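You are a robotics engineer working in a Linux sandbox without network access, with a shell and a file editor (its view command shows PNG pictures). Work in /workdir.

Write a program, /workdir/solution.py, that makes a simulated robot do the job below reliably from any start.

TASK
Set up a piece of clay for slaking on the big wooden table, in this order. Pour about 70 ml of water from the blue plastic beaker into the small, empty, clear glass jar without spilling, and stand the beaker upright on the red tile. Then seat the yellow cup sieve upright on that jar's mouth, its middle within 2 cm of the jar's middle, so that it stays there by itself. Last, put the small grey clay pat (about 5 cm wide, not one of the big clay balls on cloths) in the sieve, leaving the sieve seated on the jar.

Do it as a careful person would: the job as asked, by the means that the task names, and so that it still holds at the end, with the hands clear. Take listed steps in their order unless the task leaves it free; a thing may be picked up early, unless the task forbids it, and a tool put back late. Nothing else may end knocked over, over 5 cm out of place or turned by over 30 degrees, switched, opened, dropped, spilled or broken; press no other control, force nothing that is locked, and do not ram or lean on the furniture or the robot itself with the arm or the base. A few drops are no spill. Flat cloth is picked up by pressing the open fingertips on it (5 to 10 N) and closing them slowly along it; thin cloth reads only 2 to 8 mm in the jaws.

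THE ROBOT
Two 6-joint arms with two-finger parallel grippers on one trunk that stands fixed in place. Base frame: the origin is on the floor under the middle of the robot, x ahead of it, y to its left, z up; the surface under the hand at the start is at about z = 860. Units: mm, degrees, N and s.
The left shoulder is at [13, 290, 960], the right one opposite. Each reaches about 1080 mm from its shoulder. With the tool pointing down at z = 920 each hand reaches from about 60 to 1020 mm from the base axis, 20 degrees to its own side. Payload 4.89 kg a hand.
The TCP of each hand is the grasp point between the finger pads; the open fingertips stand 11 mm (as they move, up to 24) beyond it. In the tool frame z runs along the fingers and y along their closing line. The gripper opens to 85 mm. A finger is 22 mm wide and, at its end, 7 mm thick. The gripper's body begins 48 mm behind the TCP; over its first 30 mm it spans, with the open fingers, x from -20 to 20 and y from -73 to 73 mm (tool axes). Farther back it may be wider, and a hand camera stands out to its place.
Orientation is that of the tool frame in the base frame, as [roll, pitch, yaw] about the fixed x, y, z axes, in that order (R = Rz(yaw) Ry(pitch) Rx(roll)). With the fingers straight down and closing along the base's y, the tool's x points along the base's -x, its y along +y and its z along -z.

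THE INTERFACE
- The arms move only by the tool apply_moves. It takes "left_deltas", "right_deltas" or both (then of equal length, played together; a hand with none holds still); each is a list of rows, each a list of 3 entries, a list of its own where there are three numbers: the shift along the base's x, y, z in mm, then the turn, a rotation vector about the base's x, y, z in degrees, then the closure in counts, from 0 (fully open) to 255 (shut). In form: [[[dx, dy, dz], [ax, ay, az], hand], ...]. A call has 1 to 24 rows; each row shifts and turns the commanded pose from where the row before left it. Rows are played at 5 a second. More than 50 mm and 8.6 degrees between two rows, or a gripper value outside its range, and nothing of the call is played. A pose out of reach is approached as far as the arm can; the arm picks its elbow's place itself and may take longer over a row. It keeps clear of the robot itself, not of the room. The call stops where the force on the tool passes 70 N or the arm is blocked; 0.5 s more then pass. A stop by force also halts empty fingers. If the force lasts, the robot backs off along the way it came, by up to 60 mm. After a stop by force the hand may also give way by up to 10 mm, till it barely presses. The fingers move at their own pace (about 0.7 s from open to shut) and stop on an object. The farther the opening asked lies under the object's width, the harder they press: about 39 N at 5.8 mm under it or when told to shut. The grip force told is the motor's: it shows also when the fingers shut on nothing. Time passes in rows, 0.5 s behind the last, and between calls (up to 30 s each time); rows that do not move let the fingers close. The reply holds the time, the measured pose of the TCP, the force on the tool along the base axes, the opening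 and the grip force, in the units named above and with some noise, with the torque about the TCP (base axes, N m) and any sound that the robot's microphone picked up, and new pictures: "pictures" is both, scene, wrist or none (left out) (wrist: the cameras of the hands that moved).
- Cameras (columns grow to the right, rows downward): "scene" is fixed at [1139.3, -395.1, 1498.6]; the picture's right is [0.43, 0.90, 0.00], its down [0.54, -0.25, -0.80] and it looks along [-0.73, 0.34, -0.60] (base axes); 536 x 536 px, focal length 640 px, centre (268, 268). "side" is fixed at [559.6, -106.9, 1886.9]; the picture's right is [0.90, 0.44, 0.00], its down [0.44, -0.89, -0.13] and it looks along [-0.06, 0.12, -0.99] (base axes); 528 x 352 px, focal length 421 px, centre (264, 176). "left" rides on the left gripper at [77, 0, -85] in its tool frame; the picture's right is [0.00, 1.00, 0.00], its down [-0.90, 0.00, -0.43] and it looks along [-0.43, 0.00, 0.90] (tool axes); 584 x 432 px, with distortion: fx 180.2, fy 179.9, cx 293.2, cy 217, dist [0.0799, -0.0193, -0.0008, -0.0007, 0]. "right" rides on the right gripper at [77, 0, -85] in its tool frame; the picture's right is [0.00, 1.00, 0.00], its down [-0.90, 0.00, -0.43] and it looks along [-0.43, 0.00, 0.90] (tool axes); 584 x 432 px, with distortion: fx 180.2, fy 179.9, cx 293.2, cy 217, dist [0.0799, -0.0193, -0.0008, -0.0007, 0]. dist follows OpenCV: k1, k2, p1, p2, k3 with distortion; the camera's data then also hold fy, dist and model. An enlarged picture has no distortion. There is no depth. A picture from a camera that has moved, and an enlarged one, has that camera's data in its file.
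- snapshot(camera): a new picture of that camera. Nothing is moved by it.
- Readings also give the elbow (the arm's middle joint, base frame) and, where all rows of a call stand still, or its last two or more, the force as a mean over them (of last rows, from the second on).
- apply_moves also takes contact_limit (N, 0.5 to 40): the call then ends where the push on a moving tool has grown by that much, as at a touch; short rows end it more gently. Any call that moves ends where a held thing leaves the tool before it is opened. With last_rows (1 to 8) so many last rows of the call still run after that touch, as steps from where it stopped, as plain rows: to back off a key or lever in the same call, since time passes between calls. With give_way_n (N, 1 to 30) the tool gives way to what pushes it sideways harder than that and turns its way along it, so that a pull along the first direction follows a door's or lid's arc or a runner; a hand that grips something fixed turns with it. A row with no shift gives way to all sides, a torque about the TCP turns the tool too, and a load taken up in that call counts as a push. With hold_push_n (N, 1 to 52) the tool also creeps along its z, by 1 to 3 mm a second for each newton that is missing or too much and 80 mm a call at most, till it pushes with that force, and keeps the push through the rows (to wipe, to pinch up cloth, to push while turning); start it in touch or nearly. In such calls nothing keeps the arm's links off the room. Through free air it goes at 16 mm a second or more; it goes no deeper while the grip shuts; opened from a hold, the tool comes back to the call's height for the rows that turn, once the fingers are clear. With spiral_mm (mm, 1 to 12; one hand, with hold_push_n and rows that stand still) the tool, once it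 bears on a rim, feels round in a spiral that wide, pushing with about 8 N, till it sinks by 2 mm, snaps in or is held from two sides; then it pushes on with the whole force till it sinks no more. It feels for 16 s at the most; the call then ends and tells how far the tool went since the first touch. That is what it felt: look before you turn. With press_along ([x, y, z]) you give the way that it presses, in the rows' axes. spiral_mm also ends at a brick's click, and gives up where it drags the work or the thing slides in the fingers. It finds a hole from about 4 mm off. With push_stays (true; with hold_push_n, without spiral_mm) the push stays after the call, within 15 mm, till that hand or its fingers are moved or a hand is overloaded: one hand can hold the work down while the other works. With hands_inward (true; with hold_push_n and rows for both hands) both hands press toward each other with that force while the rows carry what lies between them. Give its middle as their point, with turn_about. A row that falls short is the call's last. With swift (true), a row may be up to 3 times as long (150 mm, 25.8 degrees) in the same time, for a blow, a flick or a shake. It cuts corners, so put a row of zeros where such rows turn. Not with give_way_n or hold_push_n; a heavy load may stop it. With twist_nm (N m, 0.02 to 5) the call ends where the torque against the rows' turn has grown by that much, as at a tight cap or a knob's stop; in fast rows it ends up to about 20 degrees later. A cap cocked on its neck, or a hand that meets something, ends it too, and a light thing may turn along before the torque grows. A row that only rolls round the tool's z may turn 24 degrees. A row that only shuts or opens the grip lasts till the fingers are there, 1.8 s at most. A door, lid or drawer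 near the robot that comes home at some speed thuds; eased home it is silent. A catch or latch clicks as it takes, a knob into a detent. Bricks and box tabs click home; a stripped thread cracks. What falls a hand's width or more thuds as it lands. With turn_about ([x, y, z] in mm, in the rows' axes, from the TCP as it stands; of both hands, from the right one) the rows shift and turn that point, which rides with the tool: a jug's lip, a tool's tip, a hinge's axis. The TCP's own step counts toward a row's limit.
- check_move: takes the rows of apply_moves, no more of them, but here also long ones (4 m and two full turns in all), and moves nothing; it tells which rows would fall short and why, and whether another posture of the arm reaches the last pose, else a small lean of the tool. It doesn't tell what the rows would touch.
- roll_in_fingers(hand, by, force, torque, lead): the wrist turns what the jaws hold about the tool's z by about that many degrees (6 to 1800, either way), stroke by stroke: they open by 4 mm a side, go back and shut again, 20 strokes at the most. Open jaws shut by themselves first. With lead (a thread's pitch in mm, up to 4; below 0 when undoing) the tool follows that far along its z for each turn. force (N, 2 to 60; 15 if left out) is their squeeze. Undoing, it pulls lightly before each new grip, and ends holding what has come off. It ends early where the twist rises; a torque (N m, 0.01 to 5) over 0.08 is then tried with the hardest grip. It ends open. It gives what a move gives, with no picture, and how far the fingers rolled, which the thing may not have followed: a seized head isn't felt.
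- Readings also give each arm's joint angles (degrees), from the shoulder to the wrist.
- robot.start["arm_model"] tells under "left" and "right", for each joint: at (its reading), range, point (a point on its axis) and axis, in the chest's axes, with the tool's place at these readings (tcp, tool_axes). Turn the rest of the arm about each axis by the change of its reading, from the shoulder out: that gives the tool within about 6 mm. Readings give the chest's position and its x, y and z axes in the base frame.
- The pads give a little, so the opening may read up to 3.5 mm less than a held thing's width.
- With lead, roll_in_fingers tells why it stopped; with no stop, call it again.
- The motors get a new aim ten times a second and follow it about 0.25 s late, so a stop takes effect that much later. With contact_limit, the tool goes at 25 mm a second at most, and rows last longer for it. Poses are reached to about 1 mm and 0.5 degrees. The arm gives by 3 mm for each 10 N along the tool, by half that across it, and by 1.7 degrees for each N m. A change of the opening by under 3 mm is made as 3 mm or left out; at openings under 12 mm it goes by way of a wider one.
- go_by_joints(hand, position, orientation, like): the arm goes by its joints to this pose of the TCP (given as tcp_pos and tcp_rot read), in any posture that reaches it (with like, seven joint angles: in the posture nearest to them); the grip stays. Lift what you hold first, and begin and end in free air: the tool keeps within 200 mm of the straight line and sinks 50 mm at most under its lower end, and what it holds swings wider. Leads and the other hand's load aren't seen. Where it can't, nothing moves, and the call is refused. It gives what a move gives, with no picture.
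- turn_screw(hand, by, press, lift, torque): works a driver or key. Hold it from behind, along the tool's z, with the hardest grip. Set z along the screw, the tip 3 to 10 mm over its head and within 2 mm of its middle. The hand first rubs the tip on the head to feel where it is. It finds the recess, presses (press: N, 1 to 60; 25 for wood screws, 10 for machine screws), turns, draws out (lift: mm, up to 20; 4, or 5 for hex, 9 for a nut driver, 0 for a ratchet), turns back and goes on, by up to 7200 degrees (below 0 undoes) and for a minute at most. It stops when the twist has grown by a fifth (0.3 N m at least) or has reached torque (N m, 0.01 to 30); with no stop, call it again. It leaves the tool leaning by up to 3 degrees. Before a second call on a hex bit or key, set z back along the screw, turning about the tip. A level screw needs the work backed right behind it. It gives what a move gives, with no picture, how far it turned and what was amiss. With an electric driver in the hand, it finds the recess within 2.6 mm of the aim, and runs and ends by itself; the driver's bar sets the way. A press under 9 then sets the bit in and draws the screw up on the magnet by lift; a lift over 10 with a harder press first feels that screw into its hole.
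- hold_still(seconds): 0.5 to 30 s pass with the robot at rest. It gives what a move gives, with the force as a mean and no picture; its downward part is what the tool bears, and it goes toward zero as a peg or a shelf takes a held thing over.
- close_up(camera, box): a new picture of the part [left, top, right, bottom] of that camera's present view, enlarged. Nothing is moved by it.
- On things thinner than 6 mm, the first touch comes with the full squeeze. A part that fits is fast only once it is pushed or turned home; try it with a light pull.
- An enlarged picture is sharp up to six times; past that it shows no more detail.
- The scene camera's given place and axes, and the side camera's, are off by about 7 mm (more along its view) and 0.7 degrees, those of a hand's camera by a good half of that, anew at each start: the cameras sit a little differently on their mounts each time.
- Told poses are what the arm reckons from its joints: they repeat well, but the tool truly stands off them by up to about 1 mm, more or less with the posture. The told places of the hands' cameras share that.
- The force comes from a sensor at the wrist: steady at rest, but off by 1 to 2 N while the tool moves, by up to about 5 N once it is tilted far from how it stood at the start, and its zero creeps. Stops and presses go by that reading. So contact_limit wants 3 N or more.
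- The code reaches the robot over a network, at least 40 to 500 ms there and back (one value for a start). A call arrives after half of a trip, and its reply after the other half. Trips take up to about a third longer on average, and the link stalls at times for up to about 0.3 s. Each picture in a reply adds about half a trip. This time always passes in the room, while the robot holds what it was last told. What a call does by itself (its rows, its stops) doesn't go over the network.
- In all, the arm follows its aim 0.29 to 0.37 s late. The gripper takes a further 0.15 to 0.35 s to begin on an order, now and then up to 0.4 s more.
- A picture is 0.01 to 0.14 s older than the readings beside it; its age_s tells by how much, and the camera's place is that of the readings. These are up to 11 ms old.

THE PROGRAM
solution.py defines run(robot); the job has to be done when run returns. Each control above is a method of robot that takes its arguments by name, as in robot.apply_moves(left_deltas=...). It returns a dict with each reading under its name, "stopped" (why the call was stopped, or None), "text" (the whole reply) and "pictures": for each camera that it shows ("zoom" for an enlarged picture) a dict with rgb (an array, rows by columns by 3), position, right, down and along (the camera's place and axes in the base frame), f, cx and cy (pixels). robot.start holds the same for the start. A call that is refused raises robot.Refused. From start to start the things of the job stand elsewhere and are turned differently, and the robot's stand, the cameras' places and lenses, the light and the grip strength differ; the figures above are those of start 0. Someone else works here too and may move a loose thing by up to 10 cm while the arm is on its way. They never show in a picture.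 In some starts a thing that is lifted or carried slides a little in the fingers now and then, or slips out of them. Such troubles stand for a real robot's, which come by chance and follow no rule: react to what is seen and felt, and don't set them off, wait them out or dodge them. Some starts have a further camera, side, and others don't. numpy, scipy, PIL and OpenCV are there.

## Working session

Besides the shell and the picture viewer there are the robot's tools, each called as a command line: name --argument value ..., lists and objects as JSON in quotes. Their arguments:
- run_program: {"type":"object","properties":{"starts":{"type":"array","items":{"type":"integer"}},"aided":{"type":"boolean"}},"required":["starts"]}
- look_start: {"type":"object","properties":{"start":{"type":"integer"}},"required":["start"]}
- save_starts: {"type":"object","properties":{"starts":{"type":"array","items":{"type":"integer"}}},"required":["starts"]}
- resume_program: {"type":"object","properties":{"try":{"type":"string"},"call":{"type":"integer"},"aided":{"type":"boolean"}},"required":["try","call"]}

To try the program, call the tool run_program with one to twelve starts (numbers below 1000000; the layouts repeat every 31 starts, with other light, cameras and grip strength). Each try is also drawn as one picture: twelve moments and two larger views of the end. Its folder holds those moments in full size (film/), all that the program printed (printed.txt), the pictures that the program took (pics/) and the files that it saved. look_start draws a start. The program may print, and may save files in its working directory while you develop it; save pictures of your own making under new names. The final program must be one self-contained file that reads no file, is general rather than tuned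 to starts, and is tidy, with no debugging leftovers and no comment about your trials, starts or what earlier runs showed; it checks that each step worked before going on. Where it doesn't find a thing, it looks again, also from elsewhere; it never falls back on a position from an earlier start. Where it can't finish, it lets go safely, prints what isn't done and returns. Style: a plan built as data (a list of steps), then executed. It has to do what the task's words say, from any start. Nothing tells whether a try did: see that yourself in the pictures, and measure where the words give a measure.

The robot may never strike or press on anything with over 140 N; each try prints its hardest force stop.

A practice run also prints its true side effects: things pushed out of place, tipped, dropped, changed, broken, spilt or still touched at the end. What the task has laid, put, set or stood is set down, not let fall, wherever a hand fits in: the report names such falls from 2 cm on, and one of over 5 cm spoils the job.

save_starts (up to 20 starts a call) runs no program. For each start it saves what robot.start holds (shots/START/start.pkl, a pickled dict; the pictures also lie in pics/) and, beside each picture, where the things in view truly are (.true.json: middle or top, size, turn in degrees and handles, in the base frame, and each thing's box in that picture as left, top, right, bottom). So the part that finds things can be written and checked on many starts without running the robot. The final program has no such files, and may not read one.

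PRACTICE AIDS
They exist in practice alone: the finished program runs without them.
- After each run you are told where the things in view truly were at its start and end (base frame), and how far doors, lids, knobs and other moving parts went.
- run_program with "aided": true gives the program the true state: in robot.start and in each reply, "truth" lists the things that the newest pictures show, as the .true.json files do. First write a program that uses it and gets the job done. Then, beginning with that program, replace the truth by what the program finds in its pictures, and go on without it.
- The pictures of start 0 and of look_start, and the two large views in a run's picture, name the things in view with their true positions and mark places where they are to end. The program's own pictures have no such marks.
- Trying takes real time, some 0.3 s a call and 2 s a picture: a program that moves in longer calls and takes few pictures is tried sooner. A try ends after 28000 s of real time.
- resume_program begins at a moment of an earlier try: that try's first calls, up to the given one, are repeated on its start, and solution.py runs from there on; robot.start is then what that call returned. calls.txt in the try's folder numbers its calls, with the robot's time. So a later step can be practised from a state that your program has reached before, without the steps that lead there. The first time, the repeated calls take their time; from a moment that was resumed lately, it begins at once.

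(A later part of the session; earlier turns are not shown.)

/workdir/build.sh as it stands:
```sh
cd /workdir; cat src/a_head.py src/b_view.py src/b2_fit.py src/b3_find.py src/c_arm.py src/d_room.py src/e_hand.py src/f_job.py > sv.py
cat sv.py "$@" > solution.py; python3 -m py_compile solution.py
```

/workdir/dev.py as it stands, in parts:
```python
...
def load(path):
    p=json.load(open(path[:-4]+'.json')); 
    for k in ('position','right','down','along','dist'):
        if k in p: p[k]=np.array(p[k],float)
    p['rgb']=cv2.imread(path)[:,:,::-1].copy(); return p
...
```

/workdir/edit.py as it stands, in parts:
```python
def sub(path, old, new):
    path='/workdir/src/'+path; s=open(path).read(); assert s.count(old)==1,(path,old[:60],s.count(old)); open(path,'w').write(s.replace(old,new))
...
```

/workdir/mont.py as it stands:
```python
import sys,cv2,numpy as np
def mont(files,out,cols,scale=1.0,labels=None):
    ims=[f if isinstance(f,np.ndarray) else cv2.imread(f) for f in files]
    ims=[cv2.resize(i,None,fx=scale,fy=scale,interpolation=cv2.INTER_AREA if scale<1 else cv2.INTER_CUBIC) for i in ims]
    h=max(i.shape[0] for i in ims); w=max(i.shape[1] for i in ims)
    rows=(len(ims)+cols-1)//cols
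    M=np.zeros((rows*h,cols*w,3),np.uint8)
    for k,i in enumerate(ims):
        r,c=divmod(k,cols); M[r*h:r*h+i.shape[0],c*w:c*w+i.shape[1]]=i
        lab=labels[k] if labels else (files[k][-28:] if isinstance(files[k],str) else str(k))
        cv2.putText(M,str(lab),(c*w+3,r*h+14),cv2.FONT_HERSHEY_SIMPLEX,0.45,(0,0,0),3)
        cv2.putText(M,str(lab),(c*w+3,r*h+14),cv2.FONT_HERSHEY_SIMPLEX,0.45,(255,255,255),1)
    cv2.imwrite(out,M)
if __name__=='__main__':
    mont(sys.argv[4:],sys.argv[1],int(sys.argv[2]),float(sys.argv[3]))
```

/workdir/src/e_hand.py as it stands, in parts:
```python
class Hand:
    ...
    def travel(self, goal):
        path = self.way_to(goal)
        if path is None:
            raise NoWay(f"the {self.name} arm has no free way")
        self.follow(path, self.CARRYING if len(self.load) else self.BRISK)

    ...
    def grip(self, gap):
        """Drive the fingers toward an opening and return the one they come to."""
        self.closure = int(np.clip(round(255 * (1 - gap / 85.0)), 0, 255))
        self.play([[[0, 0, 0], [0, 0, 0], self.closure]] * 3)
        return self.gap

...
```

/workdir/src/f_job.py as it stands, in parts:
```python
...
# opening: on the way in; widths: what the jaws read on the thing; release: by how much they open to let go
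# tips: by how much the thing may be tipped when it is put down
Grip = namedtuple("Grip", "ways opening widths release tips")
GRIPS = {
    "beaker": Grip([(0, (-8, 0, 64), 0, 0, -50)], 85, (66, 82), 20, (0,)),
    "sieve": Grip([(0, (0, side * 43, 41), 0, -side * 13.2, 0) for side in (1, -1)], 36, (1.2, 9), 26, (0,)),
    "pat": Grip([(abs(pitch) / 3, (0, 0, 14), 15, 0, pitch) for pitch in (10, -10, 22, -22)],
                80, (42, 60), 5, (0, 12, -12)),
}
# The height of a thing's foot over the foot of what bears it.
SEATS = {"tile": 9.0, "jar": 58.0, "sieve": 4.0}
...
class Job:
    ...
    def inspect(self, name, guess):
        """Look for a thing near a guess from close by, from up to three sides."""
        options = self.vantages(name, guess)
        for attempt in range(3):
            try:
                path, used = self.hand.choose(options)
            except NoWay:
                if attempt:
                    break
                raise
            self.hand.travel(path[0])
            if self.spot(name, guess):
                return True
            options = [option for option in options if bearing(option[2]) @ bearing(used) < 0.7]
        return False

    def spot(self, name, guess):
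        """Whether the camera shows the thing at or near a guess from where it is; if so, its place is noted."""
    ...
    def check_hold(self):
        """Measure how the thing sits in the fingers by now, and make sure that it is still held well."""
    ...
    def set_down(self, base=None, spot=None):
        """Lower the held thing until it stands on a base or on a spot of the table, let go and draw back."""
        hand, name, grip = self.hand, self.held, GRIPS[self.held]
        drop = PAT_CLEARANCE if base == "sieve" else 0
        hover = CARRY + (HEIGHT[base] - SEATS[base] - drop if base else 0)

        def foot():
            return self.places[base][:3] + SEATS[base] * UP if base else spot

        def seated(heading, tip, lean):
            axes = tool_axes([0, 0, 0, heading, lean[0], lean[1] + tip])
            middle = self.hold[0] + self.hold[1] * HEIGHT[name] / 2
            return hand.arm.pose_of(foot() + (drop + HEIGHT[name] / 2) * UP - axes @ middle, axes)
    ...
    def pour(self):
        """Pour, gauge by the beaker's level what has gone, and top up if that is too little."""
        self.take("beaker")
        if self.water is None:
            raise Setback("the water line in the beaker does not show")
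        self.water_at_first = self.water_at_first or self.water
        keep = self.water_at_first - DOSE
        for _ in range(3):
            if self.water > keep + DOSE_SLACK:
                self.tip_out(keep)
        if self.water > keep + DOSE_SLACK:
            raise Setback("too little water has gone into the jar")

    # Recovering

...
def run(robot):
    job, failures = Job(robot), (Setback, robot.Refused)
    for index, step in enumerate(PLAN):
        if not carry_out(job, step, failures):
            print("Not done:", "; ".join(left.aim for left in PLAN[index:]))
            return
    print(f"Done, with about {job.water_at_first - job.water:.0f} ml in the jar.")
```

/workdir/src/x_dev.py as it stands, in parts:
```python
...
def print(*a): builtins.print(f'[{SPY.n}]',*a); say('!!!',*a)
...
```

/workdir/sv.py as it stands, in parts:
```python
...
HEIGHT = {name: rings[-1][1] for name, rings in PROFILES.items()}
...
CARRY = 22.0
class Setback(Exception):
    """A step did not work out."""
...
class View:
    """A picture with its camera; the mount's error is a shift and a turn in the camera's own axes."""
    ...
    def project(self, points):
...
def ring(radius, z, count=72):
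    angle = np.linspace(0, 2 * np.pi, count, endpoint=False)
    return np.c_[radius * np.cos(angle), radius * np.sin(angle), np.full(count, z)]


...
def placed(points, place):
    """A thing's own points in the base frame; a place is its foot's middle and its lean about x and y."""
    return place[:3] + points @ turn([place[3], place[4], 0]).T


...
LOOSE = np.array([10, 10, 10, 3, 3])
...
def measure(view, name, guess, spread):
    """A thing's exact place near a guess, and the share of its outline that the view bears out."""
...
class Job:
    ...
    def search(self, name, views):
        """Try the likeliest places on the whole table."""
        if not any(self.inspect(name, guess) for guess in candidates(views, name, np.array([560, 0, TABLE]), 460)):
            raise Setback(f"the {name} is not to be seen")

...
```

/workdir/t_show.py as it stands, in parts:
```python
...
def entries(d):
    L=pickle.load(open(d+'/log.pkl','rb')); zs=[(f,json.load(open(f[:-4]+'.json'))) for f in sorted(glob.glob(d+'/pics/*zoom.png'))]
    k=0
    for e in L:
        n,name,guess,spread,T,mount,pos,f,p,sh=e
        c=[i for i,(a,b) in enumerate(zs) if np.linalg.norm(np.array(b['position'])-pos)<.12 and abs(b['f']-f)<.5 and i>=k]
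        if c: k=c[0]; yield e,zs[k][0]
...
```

View /workdir/v/m.png

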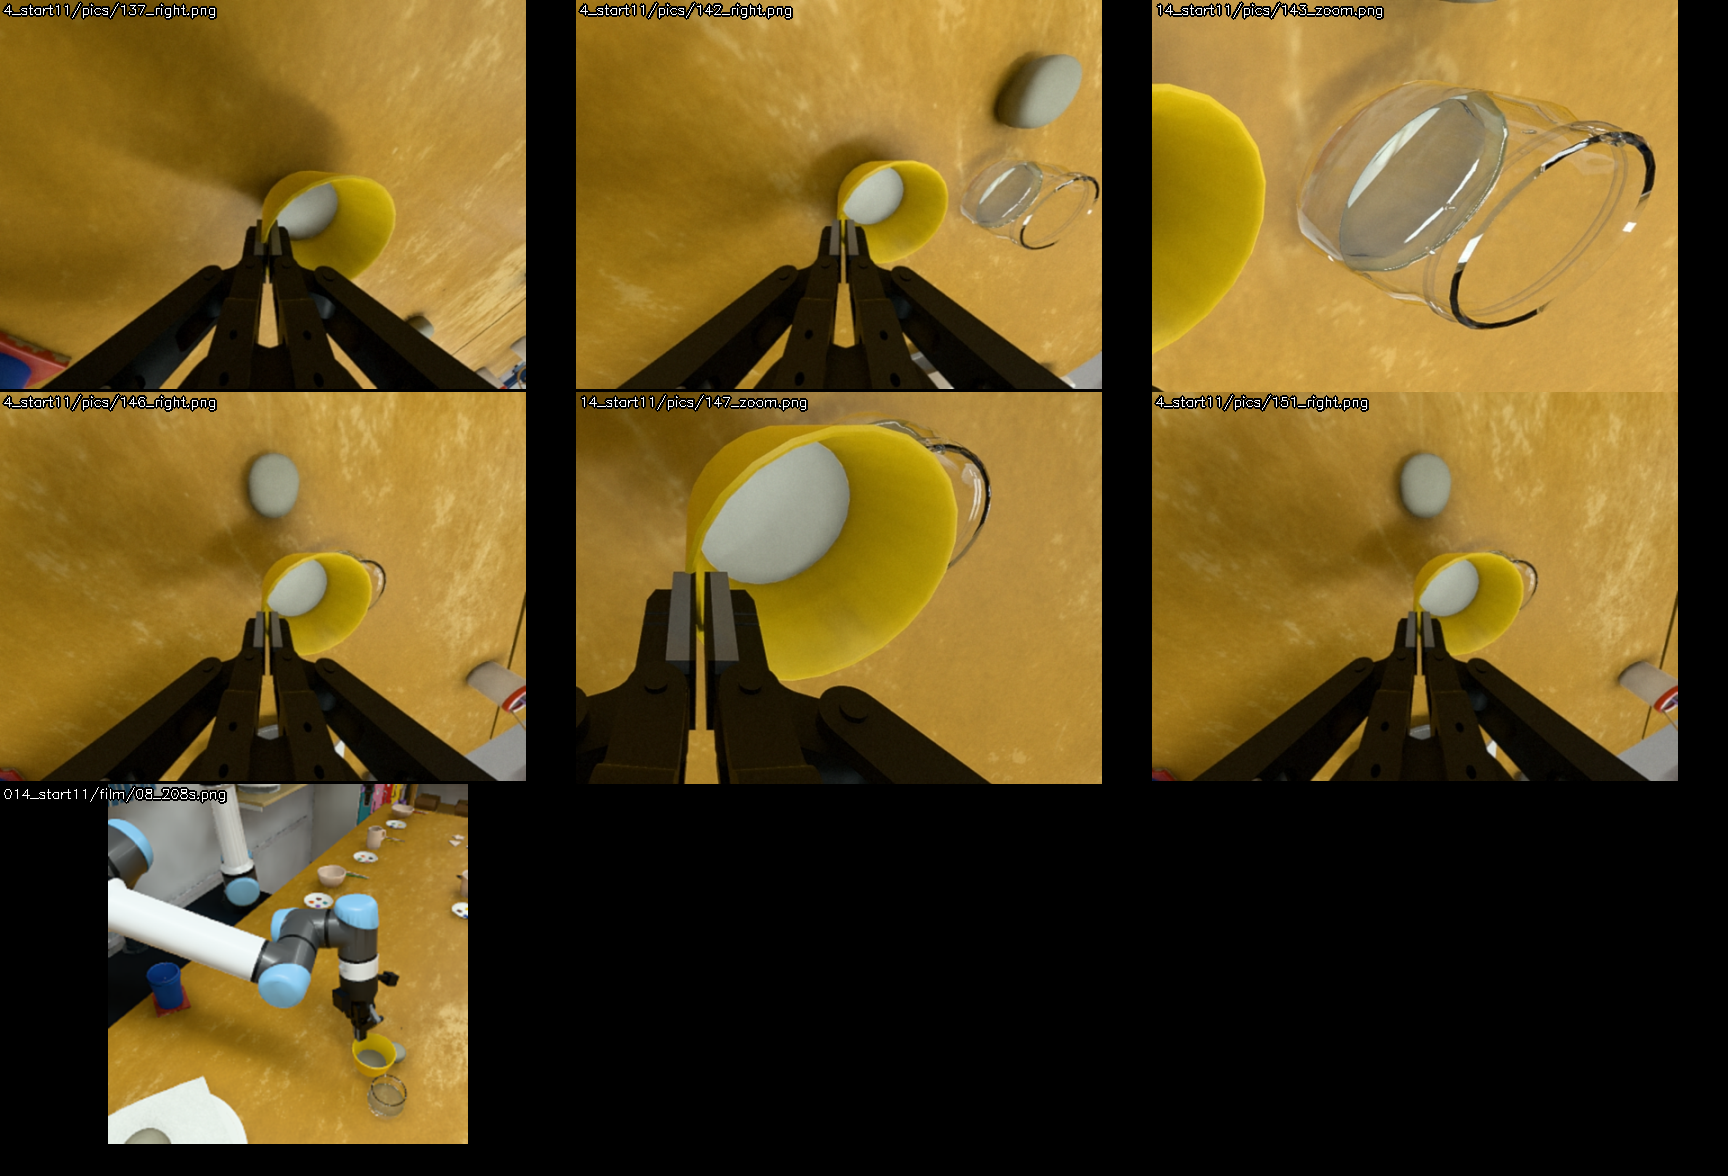

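```bash
cd /workdir; for d in runs/012_start* runs/014_start*; do echo $d $(grep -E "GAUGE|tip_out" $d/trace.txt | sed -E 's/.*water ([^ ]+) .*/\1/; s/.*tip_out \[([^]]*)\].*/|keep \1|/'); done; cat src/b3_find.py
```

```text
runs/012_start3 107.0 |keep 37.0| 105.0 None 41.4 39.3 35.2
runs/012_start4 113.7 |keep 43.7| 112.2 None 42.6 42.7 40.6 39.7 41.4 47.4
runs/012_start5 101.4 |keep 31.4| 101.6 None 36.5 35.3 36.7
runs/012_start6 117.0 |keep 47.0| 115.3 None 43.2 42.7 40.5
runs/014_start10 111.5 |keep 41.5| 111.1 111.8 110.1 |keep 41.5| 109.1 None 42.6 41.0 38.9
runs/014_start11 110.6 |keep 40.6| 111.0 None 40.9 39.9 36.7
runs/014_start12 120.5 |keep 50.5| 120.8 None 48.4 47.7 43.0
runs/014_start13 114.0 |keep 44.0| 112.2 None 40.2 39.0 36.5
runs/014_start14 115.6 |keep 45.6| 114.0 None 43.1 39.5 38.3
runs/014_start22 101.7 |keep 31.7| 100.5 None 35.0 33.6 28.8
runs/014_start8 97.8 |keep 27.8| 96.6 None 28.4 27.0 25.0
runs/014_start9 116.0 |keep 46.0| 114.4 None 42.9 41.6 36.4


def tints(view):
    """For each thing an image that is high on it; the glass jar shows only as its rim's dark line."""
    red, green, blue = cv2.split(cv2.GaussianBlur(view.rgb.astype(np.float32), (0, 0), 0.7))
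    return {"beaker": (blue - red) / (blue + red + 30),
            "water": np.minimum(red, green) / (blue + 8),
            "tile": (red + blue - 2 * green) / (red + green + blue + 30),
            "sieve": (green - blue) * (1 / (abs(red - blue) + 20) + 0.5 / (green + blue + 20)),
            "pat": blue / (red + 8),
            "jar": np.log(red + 20)}


def ramp(image, low, high):
    return np.clip((image - low) / (high - low), 0, 1).astype(np.float32)


def redness(tint):
    return ramp(tint["tile"], 0.03, 0.1) * ramp(tint["beaker"], 0.0, -0.1) * ramp(tint["jar"], 4.0, 4.4)


def likeness(view, name, grid):
    """How much a view looks like the thing standing on each spot of a level grid."""
    offsets = np.arange(-90, 91, grid[1, 0, 0] - grid[0, 0, 0])
    distance = np.hypot(*np.meshgrid(offsets, offsets))

    def mean(image, height, inner, outer):
        kernel = ((distance >= inner) & (distance <= outer)).astype(np.float32)
        return cv2.filter2D(view.top_down(image, grid + height * UP), -1, kernel / kernel.sum())

    tint = tints(view)
    wood = view.bare_table(1).astype(np.float32)
    lit = ramp(tint["jar"], 3.8, 4.2)
    grey = ramp(tint["pat"], 0.5, 0.65) * ramp(tint["pat"], 1.3, 1.1) * ramp(tint["tile"], 0.1, 0.05) * lit
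    yellow = ramp(tint["sieve"] - np.median(tint["sieve"][wood > 0]), 0.06, 0.14) * ramp(tint["pat"], 0.5, 0.35) * lit
    if name == "beaker":
        blue = ramp(tint["beaker"], 0.0, 0.3)
        return (mean(blue, 92, 0, 42) + mean(blue, 0, 0, 35)) / 2 - mean(blue, 46, 70, 90) / 2
    if name == "tile":
        return mean(redness(tint), 9, 0, 50) - mean(redness(tint), 9, 68, 85)
    if name == "sieve":
        cover = (mean(yellow, 46, 34, 45) + mean(yellow + grey, 46, 0, 45) + mean(yellow + grey, 0, 0, 35)) / 3
        return np.minimum(cover, 2 * mean(yellow, 46, 0, 45)) - mean(yellow + grey, 23, 60, 75) / 2
    if name == "pat":
        return mean(grey, 14, 0, 25) - 2 * mean(grey + yellow, 14, 34, 46)
    dark = ramp(cv2.morphologyEx(tint["jar"], cv2.MORPH_BLACKHAT, np.ones((7, 7))), 0.03, 0.25)
    contrast = mean(dark, 57.5, 33.5, 36.5) - np.maximum(mean(dark, 57.5, 41, 47), mean(dark, 57.5, 23, 29))
    return contrast * ramp(mean(wood, 57.5, 0, 55), 0.2, 0.5)


def candidates(views, name, middle, reach):
    """The likeliest places of a thing around a spot and at its height, best first."""
    grid = level_grid(middle, reach + 90, 2.0, middle[2])
    score = sum(np.maximum(likeness(view, name, grid), 0) ** 2 for view in views)
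    score[(np.linalg.norm(grid - middle, axis=-1) > reach) | (grid[..., 0] < 150)] = 0
    found = []
    while len(found) < 3 and score.max() > 0.03:
        found.append(grid.reshape(-1, 3)[score.argmax()])
        score[np.linalg.norm(grid - found[-1], axis=-1) < 70] = 0
    return [np.r_[foot, 0, 0] for foot in found]


# How far a place may differ from its guess: for a thing upright at a known height, one that leans, and one held.
STANDING = np.array([10, 10, 0.03, 0.03, 0.03])
LEANING = np.array([10, 10, 2, 5, 5])
LOOSE = np.array([10, 10, 10, 3, 3])
EDGE_STRENGTH = {"beaker": 0.15, "sieve": 0.05, "pat": 0.1}


def outline(view, name, tint, place):
    """The curve by which a round thing is measured, as fit_curves takes it."""
    if name == "jar":
        return lambda values: placed(ring(34.9, 57.5, 120), values), tint[name], 0.15, 2.0
    points = silhouette(view, body_points(name), place)
    return lambda values: placed(points, values), tint[name], EDGE_STRENGTH[name], None


def measure_tile(view, guess):
    red = redness(tints(view))
    square = ring(1.0, 0.0, 120)
    square *= TILE_SIDE / 2 / abs(square).max(axis=1, keepdims=True)

    def curves(_):
        return [(lambda v: square @ turn(v[2] * UP).T + [v[0], v[1], TABLE + HEIGHT["tile"] - 2], red, 0.3, None)]

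    fits = [fit_curves(view, curves, [*guess[:2], angle], np.full(3, 10), (14, 8, 4, 3)) for angle in range(0, 90, 15)]
    values, (share,) = max(fits, key=lambda fit: fit[1])
    return np.r_[values[:2], guess[2:]], share


def measure(view, name, guess, spread):
    """A thing's exact place near a guess, and the share of its outline that the view bears out."""
    if name == "tile":
        return measure_tile(view, guess)
    tint = tints(view)
    fits = [fit_curves(view, lambda values: [outline(view, name, tint, values)], guess, spread, slacks)
            for slacks in ((5, 3, 2), (14, 8, 4, 2))]
    place, (share,) = max(fits, key=lambda fit: fit[1])
    return place, share


def locate(view, name, guess):
    """A thing's place near a guess, or None.  The sieve is also known when it leans on the jar or lies on its side."""
    enough = 0.4 if name == "jar" else 0.6
    place, share = measure(view, name, guess, LEANING if lean_of(guess) > 1 else STANDING)
    if name == "sieve" and share < enough:
        lying = [np.r_[guess[:3] - 23 * bearing(way) + 36 * UP, 82 * bearing(way + 90)[:2]] for way in range(0, 360, 30)]
        fits = [measure(view, name, other, LEANING) for other in (lying if guess[2] < TABLE + 2 else [guess])]
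        place, share = max(fits, key=lambda fit: fit[1])
    return place if share >= enough else None


def pat_share(view, sieve):
    """The share of the pat's shaded outline that shows inside a sieve."""
    light = tints(view)["jar"]

    def curves(_):
        return [(lambda values: placed(ring(RADIUS["pat"], 14.0), values), light, 0.04, 4.0)]

    guesses = [sieve + np.r_[offset, 0, 0] for offset in np.vstack([ring(0, 4, 1), ring(6, 4, 6)])]
    return max(fit_curves(view, curves, guess, STANDING, (4, 3))[1][0] for guess in guesses)


# ---------------------------------------------------------------------------------------------- water

BEAKER_FLOOR = 3.0
LIP_RADIUS = 38.5


def inner_radius(z):
    """The beaker's inner radius at a height over its foot."""
    return 31.75 + 0.05 * z


def water_line(place, level):
    """Where a level water surface meets the wall of the nearly upright beaker."""
    rim = ring(1.0, 0.0, 90)
    up = turn([place[3], place[4], 0])[2]
    z = level - inner_radius(level) * (rim @ up) / up[2]
    return placed(rim * inner_radius(z)[:, None] + z[:, None] * UP, place)


def volume_at(level):
    a, b = inner_radius(BEAKER_FLOOR), inner_radius(level)
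    return math.pi * (level - BEAKER_FLOOR) * (a * a + a * b + b * b) / 3000


def volume_kept(tilt, head):
    """What the tilted beaker holds while its water stands `head` over the lip."""
    z = np.linspace(BEAKER_FLOOR, HEIGHT["beaker"], 200)
    r = inner_radius(z)
    tilt = math.radians(tilt)
    edge = np.clip((r[-1] - (head + (z[-1] - z) * math.cos(tilt)) / math.sin(tilt)) / r, -1, 1)
    return np.mean(r * r * (np.arccos(edge) - edge * np.sqrt(1 - edge * edge))) * np.ptp(z) / 1000


def tilt_for(volume, head):
    tilts = np.arange(5.0, 100.0, 0.5)
    return np.interp(-volume, [-volume_kept(tilt, head) for tilt in tilts], tilts)


def gauge(view, guess):
    """The held beaker's place, the share of its outline that shows, and its water (None if that does not show).

    Seen from above the outline does not tell the beaker's lean, but outline and water line together do.
    """
    tint = tints(view)
    upright, share = measure(view, "beaker", guess, np.r_[LOOSE[:3], STANDING[3:]])
    if lean_of(guess) > 15:
        return upright, share, None

    def curves(values):
        return [outline(view, "beaker", tint, values), (lambda v: water_line(v, v[5]), tint["water"], 0.08, None)]

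    levels = np.arange(BEAKER_FLOOR, 85.0)
    wet = np.array([np.mean(np.minimum(view.sample(tint["water"], water_line(upright, z)), 0.3)) for z in levels])
    level = levels[np.argmax(wet < (wet.max() + wet.min()) / 2)]
    values, shares = fit_curves(view, curves, np.r_[upright, level], np.r_[LOOSE, 20], (10, 7, 4, 2, 1))
    return (values[:5], max(share, shares[0]), volume_at(values[5])) if shares[1] > 0.6 else (upright, share, None)
```

```bash
cd /workdir; cat src/b_view.py src/b2_fit.py; cat t_plan.py
```

```text
# --------------------------------------------------------------------------------------------- seeing

class View:
    """A picture with its camera; the mount's error is a shift and a turn in the camera's own axes."""

    def __init__(self, picture, mount):
        self.rgb = np.ascontiguousarray(picture["rgb"])
        self.focal = np.array([picture["f"], picture.get("fy", picture["f"])])
        self.centre = np.array([picture["cx"], picture["cy"]]) - 0.5
        self.dist = np.array(picture.get("dist", np.zeros(5)), float)
        left, _, right = np.linalg.svd(np.c_[picture["right"], picture["down"], picture["along"]])
        self.told = np.array(picture["position"], float), left @ right
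        self.correct(mount)

    def correct(self, mount):
        position, axes = self.told
        self.position = position + axes @ mount[:3]
        self.axes = axes @ turn(mount[3:])

    def project(self, points):
        local = (points - self.position) @ self.axes
        depth = np.maximum(local[..., 2], 1e-3)
        x, y = local[..., 0] / depth, local[..., 1] / depth
        k1, k2, p1, p2, k3 = self.dist
        q = x * x + y * y
        gain = 1 + q * (k1 + q * (k2 + q * k3))
        pixels = np.stack([x * gain + 2 * p1 * x * y + p2 * (q + 2 * x * x),
                           y * gain + 2 * p2 * x * y + p1 * (q + 2 * y * y)], -1) * self.focal + self.centre
        pixels[q > 4.5] = -1e4
        return pixels

    def sample(self, image, points, outside=0.0):
        pixels = self.project(points)
        return ndimage.map_coordinates(image, [pixels[..., 1], pixels[..., 0]], order=1, cval=outside)

    def top_down(self, image, grid):
        pixels = self.project(grid).astype(np.float32)
        return cv2.remap(image, pixels[..., 0], pixels[..., 1], cv2.INTER_LINEAR)

    def bare_table(self, margin):
        hue, saturation, value = cv2.split(cv2.cvtColor(cv2.GaussianBlur(self.rgb, (0, 0), 0.8), cv2.COLOR_RGB2HSV_FULL))
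        wood = (saturation > 80) & (value > 45) & (hue > 10) & (hue < 55)
        if wood.any():
            wood &= abs(hue - np.median(hue[wood])) < 9
        return cv2.erode(wood.astype(np.uint8), np.ones((margin, margin), np.uint8))


def level_grid(middle, reach, step, z):
    offsets = np.arange(-reach, reach + step / 2, step)
    x, y = np.meshgrid(middle[0] + offsets, middle[1] + offsets, indexing="ij")
    return np.dstack([x, y, np.full_like(x, z)])


def grain_matches(a, b):
    """Rays, in each camera's own axes, to spots of the table's grain that both views show."""
    step, half, slack = 1.5, 16, 10
    grid = level_grid((a.position + b.position) / 2, 390, step, TABLE)
    grains, shown = [], []
    for view in (a, b):
        grey = view.top_down(np.log(view.rgb.astype(np.float32) @ np.float32([0.2, 0.4, 0.4]) + 20), grid)
        grains.append(cv2.GaussianBlur(grey, (0, 0), 1.3) - cv2.GaussianBlur(grey, (0, 0), 6))
        shown.append(view.top_down(view.bare_table(5) * 255, grid) > 200)
    wide = half + slack
    usable = ndimage.minimum_filter(shown[0] & shown[1], 2 * wide + 1, mode="constant")
    rays = []
    for i, j in np.argwhere(usable[::18, ::18]) * 18:
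        score = cv2.matchTemplate(grains[1][i - wide:i + wide + 1, j - wide:j + wide + 1],
                                  grains[0][i - half:i + half + 1, j - half:j + half + 1], cv2.TM_CCOEFF_NORMED)
        u, v = np.unravel_index(score.argmax(), score.shape)
        if score[u, v] > 0.6 and min(u, v) > 0 and max(u, v) < 2 * slack:
            shift = [u + peak_offset(*score[u - 1:u + 2, v]) - slack, v + peak_offset(*score[u, v - 1:v + 2]) - slack, 0]
            rays.append([(grid[i, j] - a.position) @ a.axes, (grid[i, j] + step * np.array(shift) - b.position) @ b.axes])
    return np.reshape(rays, (-1, 2, 3))


def peak_offset(before, at, after):
    return (before - after) / np.minimum(2 * (before + after - 2 * at), -1e-9)


def mount_error(views):
    """The camera mount's error that makes the table's grain agree between the views."""
    pairs = [(a, b, grain_matches(a, b)) for a, b in itertools.combinations(views, 2)]

    def misfit(mount):
        for view in views:
            view.correct(mount)
        parts = [mount[:3] / 4, mount[3:] / 0.4]
        for a, b, rays in pairs:
            spots = []
            for view, ray in ((a, rays[:, 0]), (b, rays[:, 1])):
                ray = ray @ view.axes.T
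                spots.append(view.position[:2] + ray[:, :2] * (TABLE - view.position[2]) / ray[:, 2:])
            parts.append((spots[0] - spots[1]).ravel() / 1.5)
        return np.concatenate(parts)

    mount = optimize.least_squares(misfit, np.zeros(6), loss="soft_l1").x
    misfit(mount)
    return mount, sum(len(rays) for _, _, rays in pairs)


def ring(radius, z, count=72):
    angle = np.linspace(0, 2 * np.pi, count, endpoint=False)
    return np.c_[radius * np.cos(angle), radius * np.sin(angle), np.full(count, z)]


def body_points(name):
    return np.vstack([ring(r, z) for r, z in PROFILES[name]])


def placed(points, place):
    """A thing's own points in the base frame; a place is its foot's middle and its lean about x and y."""
    return place[:3] + points @ turn([place[3], place[4], 0]).T


def lean_of(place):
    return math.hypot(place[3], place[4])


def silhouette(view, points, place, count=120):
    """Evenly spaced points of a convex thing, in its own frame, that make up its outline in a view."""
    pixels = view.project(placed(points, place))
    hull = cv2.convexHull(pixels.astype(np.float32), returnPoints=False)[:, 0]
    hull = np.r_[hull, hull[0]]
    run = np.r_[0, np.cumsum(np.linalg.norm(np.diff(pixels[hull], axis=0), axis=1))]
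    even = np.linspace(0, run[-1], count, endpoint=False)
    return np.array([np.interp(even, run, column) for column in points[hull].T]).T


def find_edges(view, image, curve, slack, least, line_width=None):
    """Where the image falls outward across a closed curve, or shows a dark line: pixels, normals, which were found."""
    pixels = view.project(curve)
    along = np.roll(pixels, -1, axis=0) - np.roll(pixels, 1, axis=0)
    normals = unit(along[:, ::-1] * [1, -1] + 1e-9)
    normals *= np.sign(np.sum(normals * (pixels - pixels.mean(axis=0))))
    scale = view.focal[0] / np.median((curve - view.position) @ view.axes[:, 2])
    blur = max(1.0, 0.35 * (line_width or 1.0) * scale)
    reach = math.ceil(slack * scale) + 1
    pad = math.ceil(4 * blur)
    offsets = np.arange(-reach - pad, reach + pad + 1)
    spots = pixels[:, None] + offsets[:, None] * normals[:, None]
    profile = ndimage.map_coordinates(image, [spots[..., 1], spots[..., 0]], order=1, cval=np.nan)
    if line_width:
        strength = ndimage.gaussian_filter1d(profile, blur, order=2) * blur ** 2 * 2
    else:
        strength = -ndimage.gaussian_filter1d(profile, blur, order=1) * blur * 2.5
    strength = np.nan_to_num(strength[:, pad:-pad])
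    index = np.arange(len(curve))
    best = np.argmax(strength[:, 1:-1], axis=1) + 1
    around = [strength[index, best + k] for k in (-1, 0, 1)]
    found = (around[1] > least) & (around[1] >= np.maximum(around[0], around[2]))
    shift = best - reach + np.where(found, peak_offset(*around), 0)
    return pixels + shift[:, None] * normals, normals / scale, found


def fit_curves(view, curves_at, guess, spread, slacks):
    """Fit a model's curves to a view's edges.  Returns the values and, for each curve, the share that agrees.

    curves_at(values) lists (curve as a function of the values, image, least edge strength, line width).
    """
    values = guess = np.array(guess, float)
    for slack in slacks:
        edges = [(curve, *find_edges(view, image, curve(values), slack, least, width))
                 for curve, image, least, width in curves_at(values)]

        def misses(trial):
            return [dot(view.project(curve(trial)) - pixels, normals)[found] for curve, pixels, normals, found in edges]

        def costs(trial):
            miss = np.concatenate(misses(trial)) * 8 / slack
            return np.r_[np.sign(miss) * np.sqrt(np.log1p(miss * miss)) * slack / 8, (trial - guess) / spread * 0.5]

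        values = optimize.least_squares(costs, values, x_scale=spread, max_nfev=25).x
    return values, [np.sum(abs(miss) < 0.6 * slacks[-1]) / len(edge[3]) for miss, edge in zip(misses(values), edges)]
"""kinematic dry run with stubbed perception"""
import sv,pickle,json,sys,glob,time,builtins
from sv import *
NAMES={'beaker':'empty casting beaker','jar':'slip jar','tile':'glazed tile','sieve':'cup sieve','pat':'clay pat'}
def truth(n):
    out={}
    for f in glob.glob(f'shots/{n}/pics/*.true.json'):
        d=json.load(open(f)); d=d if isinstance(d,list) else [v for v in d.values() if isinstance(v,list) and v and isinstance(v[0],dict)][0]
        for t in d: out[t['name']]=t
    return out
class Fake:
    class Refused(Exception): pass
    def __init__(s,n):
        s.start=pickle.load(open(f'shots/{n}/start.pkl','rb')); s.r={k:v for k,v in s.start.items() if k not in('pictures',)}; s.rows=0
    def apply_moves(s,pictures=None,contact_limit=None,**kw):
        for k,rows in kw.items():
            h=k.split('_')[0]; assert len(rows)<=24
            for sh,ro,c in rows:
                assert np.linalg.norm(sh)<=50 and np.linalg.norm(ro)<=8.6
                s.r[h+'_tcp_pos']=np.array(s.r[h+'_tcp_pos'])+sh
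                s.r[h+'_tcp_rot']=(Rotation.from_rotvec(ro,degrees=True)*Rotation.from_euler('xyz',s.r[h+'_tcp_rot'],degrees=True)).as_euler('xyz',degrees=True)
                s.r[h+'_finger_gap']=85*(1-c/255); s.rows+=1
        return dict(s.r)
    def hold_still(s,seconds): return dict(s.r)
def trial(n,shift=None,verbose=False):
    T=truth(n); P={k:np.r_[T[v]['centre'][:2],860,0,0] for k,v in NAMES.items()}
    for k,d in (shift or {}).items(): P[k][:2]+=d
    log=[]
    def sweep(s):
        def go(hand, x, y, z, heading, pitch): hand.travel(hand.arm.pose([x, y * hand.arm.side, z], heading * hand.arm.side, 0, pitch))
        go(s.idle,*PARKING)
        for st in SWEEP: go(s.hand,*st)
        c=s.room.cells; u=np.zeros(Room.SHAPE,bool)
        for k,t in T.items():
            if k in NAMES.values() or 'size' not in t: continue
            r=max(t['size'][:2])/2+15
            if r<250: u|=(np.linalg.norm(c[...,:2]-t['centre'][:2],axis=-1)<r)&(c[...,2]<t['foot_top_z'][1]+15)
        s.room.unseen=u; s.room.settle()
    def search(s,name,views): s.inspect(name,P[name])
    def spot(s,name,guess): s.places[name]=guess; s.view=None; return True
    def check_hold(s): s.water=s.water or 110
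    Job.sweep,Job.search,Job.spot,Job.check_hold=sweep,search,spot,check_hold
    Job.check_place=lambda s,name: log.append(f"{name[0]}{s.hand.shown(s.hand.pose[None], placed(ring(RADIUS[name], HEIGHT[name]), s.places[name]))[0]:.1f}")
    sv.pat_share=lambda *a:1; sv.measure_tile=lambda v,g:(g,1)
    def feel(s,goal,pace,force):
        if pace is Hand.CREEP: goal=shifted(goal,6*UP); s.move(goal,pace); return 6
        s.move(goal,pace); return 0
    Hand.feel=feel
    def follow(s,path,pace):
        if len(s.load) and pace is Hand.CARRYING:
            z=path[:,2]-s.carry_height(path[0])+CARRY; log.append(f'[{np.linalg.norm(np.diff(path[:,:2],axis=0),axis=1).sum():.0f} z{np.median(z):.0f}/{z.max():.0f} t{path[-1,3]-path[0,3]:.0f} g{s.clearance(path):.0f}]' if np.median(z)>35 and np.linalg.norm(np.diff(path[:,:2],axis=0),axis=1).sum()>150 else '.')
        FOLLOW(s,path,pace)
    Hand.follow=follow
    sv.print=lambda *a: log.append('!'+' '.join(map(str,a)).replace('Could not yet ','')[:90]+'!')
    t0=time.time(); r=Fake(n); sv.run(r)
    print(n,shift or '',f'{time.time()-t0:.0f}s rows {r.rows}',' '.join(log),flush=True)
FOLLOW=Hand.follow
if __name__=='__main__':
    for n in sys.argv[1:]: trial(int(n))
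```

```bash
cd /workdir; cat t_show.py; cat dev.py | head -60; python3 - <<'E'
import json,glob
d=json.load(open('shots/11/pics/000_scene.true.json'))
d=d if isinstance(d,list) else [v for v in d.values() if isinstance(v,list)][0]
for t in d:
    if t['name'] in('slip jar','empty casting beaker','cup sieve','clay pat','glazed tile'): print(t)
E
```

```text
"""python3 t_show.py run out cols scale n1 n2 ...: the zooms of logged measure calls with the fitted model"""
import sv,sys,pickle,glob,json; from sv import *
from dev import load
from mont import mont
def entries(d):
    L=pickle.load(open(d+'/log.pkl','rb')); zs=[(f,json.load(open(f[:-4]+'.json'))) for f in sorted(glob.glob(d+'/pics/*zoom.png'))]
    k=0
    for e in L:
        n,name,guess,spread,T,mount,pos,f,p,sh=e
        c=[i for i,(a,b) in enumerate(zs) if np.linalg.norm(np.array(b['position'])-pos)<.12 and abs(b['f']-f)<.5 and i>=k]
        if c: k=c[0]; yield e,zs[k][0]
def draw(v,name,p):
    im=v.rgb[:,:,::-1].copy()
    pts=placed(ring(34.9,57.5,40),p) if name=='jar' else placed(silhouette(v,body_points(name),p,40),p)
    for u in v.project(pts): cv2.circle(im,(int(round(u[0])),int(round(u[1]))),1,(0,0,255),-1)
    return im
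if __name__=='__main__':
    ims=[];lab=[]
    for spec in sys.argv[4:]:
        d,ns=spec.split(':'); ns=[int(x) for x in ns.split(',')]
        for e,fn in entries('runs/'+d):
            if e[0] in ns: ims.append(draw(View(load(fn),e[5]),e[1],e[8])); lab.append(f'{d} {e[0]} {e[1]} {e[9]:.2f}')
    mont(ims,sys.argv[1],int(sys.argv[2]),float(sys.argv[3]),lab)
import numpy as np, cv2, json, glob
from scipy import optimize, ndimage
def load(path):
    p=json.load(open(path[:-4]+'.json')); 
    for k in ('position','right','down','along','dist'):
        if k in p: p[k]=np.array(p[k],float)
    p['rgb']=cv2.imread(path)[:,:,::-1].copy(); return p
def proj(p,X):
    d=np.asarray(X,float)-p['position']; z=d@p['along']; x=d@p['right']/z; y=d@p['down']/z
    if 'dist' in p:
        k1,k2,p1,p2,k3=p['dist']; q=x*x+y*y; k=1+q*(k1+q*(k2+q*k3))
        x,y=x*k+2*p1*x*y+p2*(q+2*x*x),y*k+p1*(q+2*y*y)+2*p2*x*y
    return np.stack([p['cx']+p['f']*x,p['cy']+p.get('fy',p['f'])*y],-1)
def circ(c,r,z,n=180):
    a=np.linspace(0,2*np.pi,n,endpoint=False)
    return np.c_[c[0]+r*np.cos(a),c[1]+r*np.sin(a),np.full(n,z)]
def overlay(p,c,rz,s=2,off=(0,0)):
    im=cv2.resize(p['rgb'][:,:,::-1],None,fx=s,fy=s,interpolation=cv2.INTER_CUBIC)
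    for r,z in rz:
        for u in proj(p,circ(c,r,860+z,120)): cv2.circle(im,(int((u[0]+off[0])*s),int((u[1]+off[1])*s)),1,(0,0,255),-1)
    return im
{'name': 'empty casting beaker', 'centre': [607.0, -214.0, 910.0], 'size': [80.0, 80.0, 100.0], 'yaw': -128.0, 'tilt': 0, 'foot_top_z': [860.0, 960.0], 'box': [209, 364, 268, 445]}
{'name': 'slip jar', 'centre': [806.0, -115.0, 889.0], 'size': [80.0, 78.0, 58.0], 'yaw': 180.0, 'tilt': 0, 'foot_top_z': [860.0, 918.0], 'box': [357, 393, 414, 456]}
{'name': 'glazed tile', 'centre': [259.0, -170.0, 864.0], 'size': [90.0, 90.0, 9.0], 'yaw': -34.0, 'tilt': 0, 'foot_top_z': [860.0, 869.0], 'box': [65, 299, 124, 348]}
{'name': 'cup sieve', 'centre': [450.0, 100.0, 883.0], 'size': [92.0, 92.0, 46.0], 'yaw': 180.0, 'tilt': 0, 'foot_top_z': [860.0, 906.0], 'box': [235, 246, 282, 289]}
{'name': 'clay pat', 'centre': [843.0, -28.0, 874.0], 'size': [51.0, 53.0, 28.0], 'yaw': 148.0, 'tilt': 0, 'foot_top_z': [860.0, 888.0], 'box': [409, 384, 444, 416]}
```

```bash
cd /workdir; cat > t_level.py <<'E'
import sys; from t_show import *
ims=[];lab=[]
for d in sys.argv[2:]:
    d='runs/'+d
    es=[(e,fn) for e,fn in entries(d) if e[1]=='jar' and e[9]>.4]
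    tr=open(d+'/trace.txt').read()
    import re
    k=int(re.search(r"take \['sieve'\] \[(\d+)",tr).group(1))
    e,fn=[x for x in es if x[0][0]>k][0]
    v=View(load(fn),e[5]); im=cv2.resize(v.rgb[:,:,::-1].copy(),None,fx=1.5,fy=1.5,interpolation=cv2.INTER_CUBIC)
    for r,z,c in ((37,15,(255,0,0)),(37,20,(0,0,255)),(37,25,(0,160,0))):
        for u in v.project(placed(ring(r,z,60),e[8])): cv2.circle(im,(int(round(u[0]*1.5)),int(round(u[1]*1.5))),1,c,-1)
    ims.append(im); lab.append(d+' '+str(e[0]))
mont(ims,sys.argv[1],2,1,lab)
E
python3 t_level.py v/m.png 014_start11 014_start12 012_start3 014_start8
```

```text
(no output)
```

View /workdir/v/m.png

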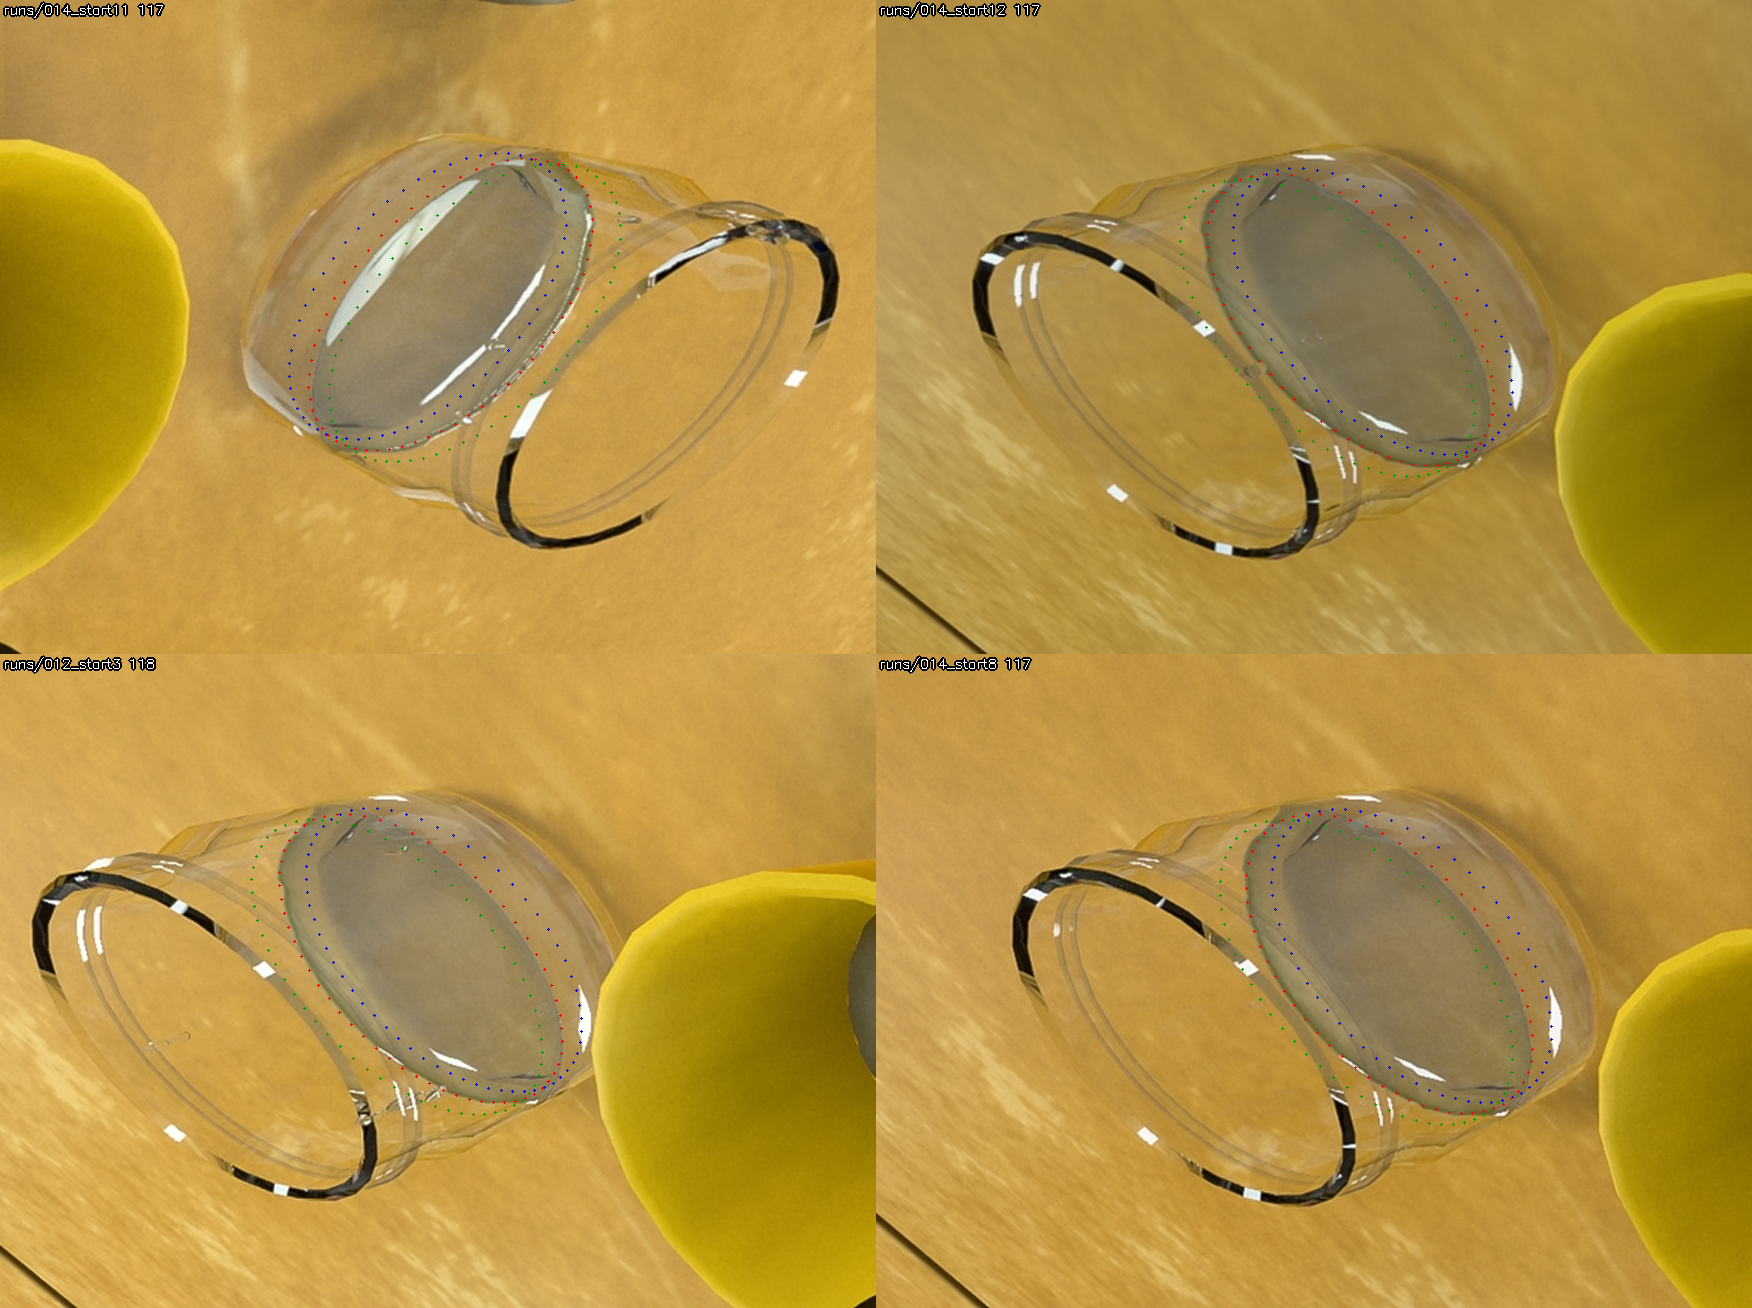

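```bash
cd /workdir; cat edit.py; python3 - <<'E'
from edit import sub,between
f='f_job.py'
sub(f,'''# tips: by how much the thing may be tipped when it is put down
Grip = namedtuple("Grip", "ways opening widths release tips")
GRIPS = {
    "beaker": Grip([(0, (-8, 0, 64), 0, 0, -50)], 85, (66, 82), 20, (0,)),
    "sieve": Grip([(0, (0, side * 43, 41), 0, -side * 13.2, 0) for side in (1, -1)], 36, (1.2, 9), 26, (0,)),
    "pat": Grip([(abs(pitch) / 3, (0, 0, 14), 15, 0, pitch) for pitch in (10, -10, 22, -22)],
                80, (42, 60), 5, (0, 12, -12)),
}''','''# sag: how far the thing can slide down in the fingers; tips: by how much it may be tipped when it is put down
Grip = namedtuple("Grip", "ways opening widths release sag tips")
GRIPS = {
    "beaker": Grip([(0, (-8, 0, 64), 0, 0, -50)], 85, (66, 82), 20, 20, (0,)),
    "sieve": Grip([(0, (0, side * 43, 41), 0, -side * 13.2, 0) for side in (1, -1)], 36, (1.2, 9), 26, 30, (0,)),
    "pat": Grip([(abs(pitch) / 3, (0, 0, 14), 15, 0, pitch) for pitch in (10, -10, 22, -22)],
                80, (42, 60), 5, 20, (0, 12, -12)),
}''')
sub(f,'''        hover = CARRY + (HEIGHT[base] - SEATS[base] - drop if base else 0)''','''        hover = HEIGHT[base] - SEATS[base] - drop + grip.sag + 3 if base else CARRY''')
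sub(f,'''            self.hand.travel(path[0])
            if self.spot(name, guess):''','''            self.hand.travel(path[0])
            if self.held:
                self.check_hold()
            if self.spot(name, guess):''')
sub(f,'''            raise Setback("too little water has gone into the jar")
''','''            raise Setback("too little water has gone into the jar")
        print(f"About {self.water_at_first - self.water:.0f} ml have gone into the jar.")
''')
sub(f,'''    print(f"Done, with about {job.water_at_first - job.water:.0f} ml in the jar.")''','''    print("All steps are done.")''')
E
grep -n "def way_to" -A26 src/e_hand.py | head -5
```

```text
def sub(path, old, new):
    path='/workdir/src/'+path; s=open(path).read(); assert s.count(old)==1,(path,old[:60],s.count(old)); open(path,'w').write(s.replace(old,new))
def between(path, a, b, new):
    path='/workdir/src/'+path; s=open(path).read(); assert s.count(a)==1,(a,s.count(a)); i=s.index(a); j=s.index(b,i+1) if b else len(s); open(path,'w').write(s[:i]+new+s[j:])
76:    def way_to(self, goal):
77-        """The lowest roomy path that swings round the arm's base, or None.  A load goes round things, not over."""
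78-        start, loaded = self.pose, len(self.load) > 0
79-        level = line(start, goal)
80-        ends = level[[0, -1], :2] - self.arm.base[:2]
```

```bash
cd /workdir; cat > t_sag.py <<'E'
from t_show import *
for e,fn in entries('runs/014_start11'):
    if e[1]=='sieve' and e[3][2]==10:
        v=View(load(fn),e[5])
        print(e[0],e[4],[ (np.round(p-np.r_[e[4][:3],0,0],1).tolist(),round(s,2)) for d in (0,10,20) for p,s in [measure(v,'sieve',e[2]-np.r_[0,0,d,0,0],LOOSE)]])
E
python3 t_sag.py
```

```text
113 [445. 102. 880.   2.] [([0.5, -0.3, -0.2, -0.6, -1.2], np.float64(0.79)), ([0.6, -0.2, -0.3, -0.4, -1.3], np.float64(0.8)), ([11.8, -2.0, -24.7, 0.8, -4.7], np.float64(0.45))]
121 [ 811. -115.  915.    1.] [([-2.8, 10.7, 30.4, 3.6, 2.2], np.float64(0.3)), ([-0.4, 0.6, -0.5, 1.0, 0.4], np.float64(0.86)), ([-0.4, 0.6, -0.5, 1.0, 0.5], np.float64(0.86))]
125 [ 811. -115.  915.    1.] [([-2.8, 10.4, 29.8, 2.9, 2.4], np.float64(0.31)), ([-0.4, 0.6, -0.5, 1.0, 0.5], np.float64(0.86)), ([-0.4, 0.6, -0.5, 1.0, 0.5], np.float64(0.86))]
146 [ 689. -174.  882.    2.] [([0.9, -0.3, -0.7, -1.5, -1.8], np.float64(0.71)), ([1.0, -0.4, -0.8, -1.5, -1.9], np.float64(0.71)), ([0.7, -0.1, -3.0, 2.6, 1.2], np.float64(0.56))]
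160 [ 867. -160.  939.    1.] [([-0.2, 0.2, -1.2, 0.2, 1.9], np.float64(0.72)), ([-0.3, 0.1, -1.0, 0.1, 2.0], np.float64(0.7)), ([14.0, 0.7, -28.9, 1.5, -2.7], np.float64(0.47))]
```

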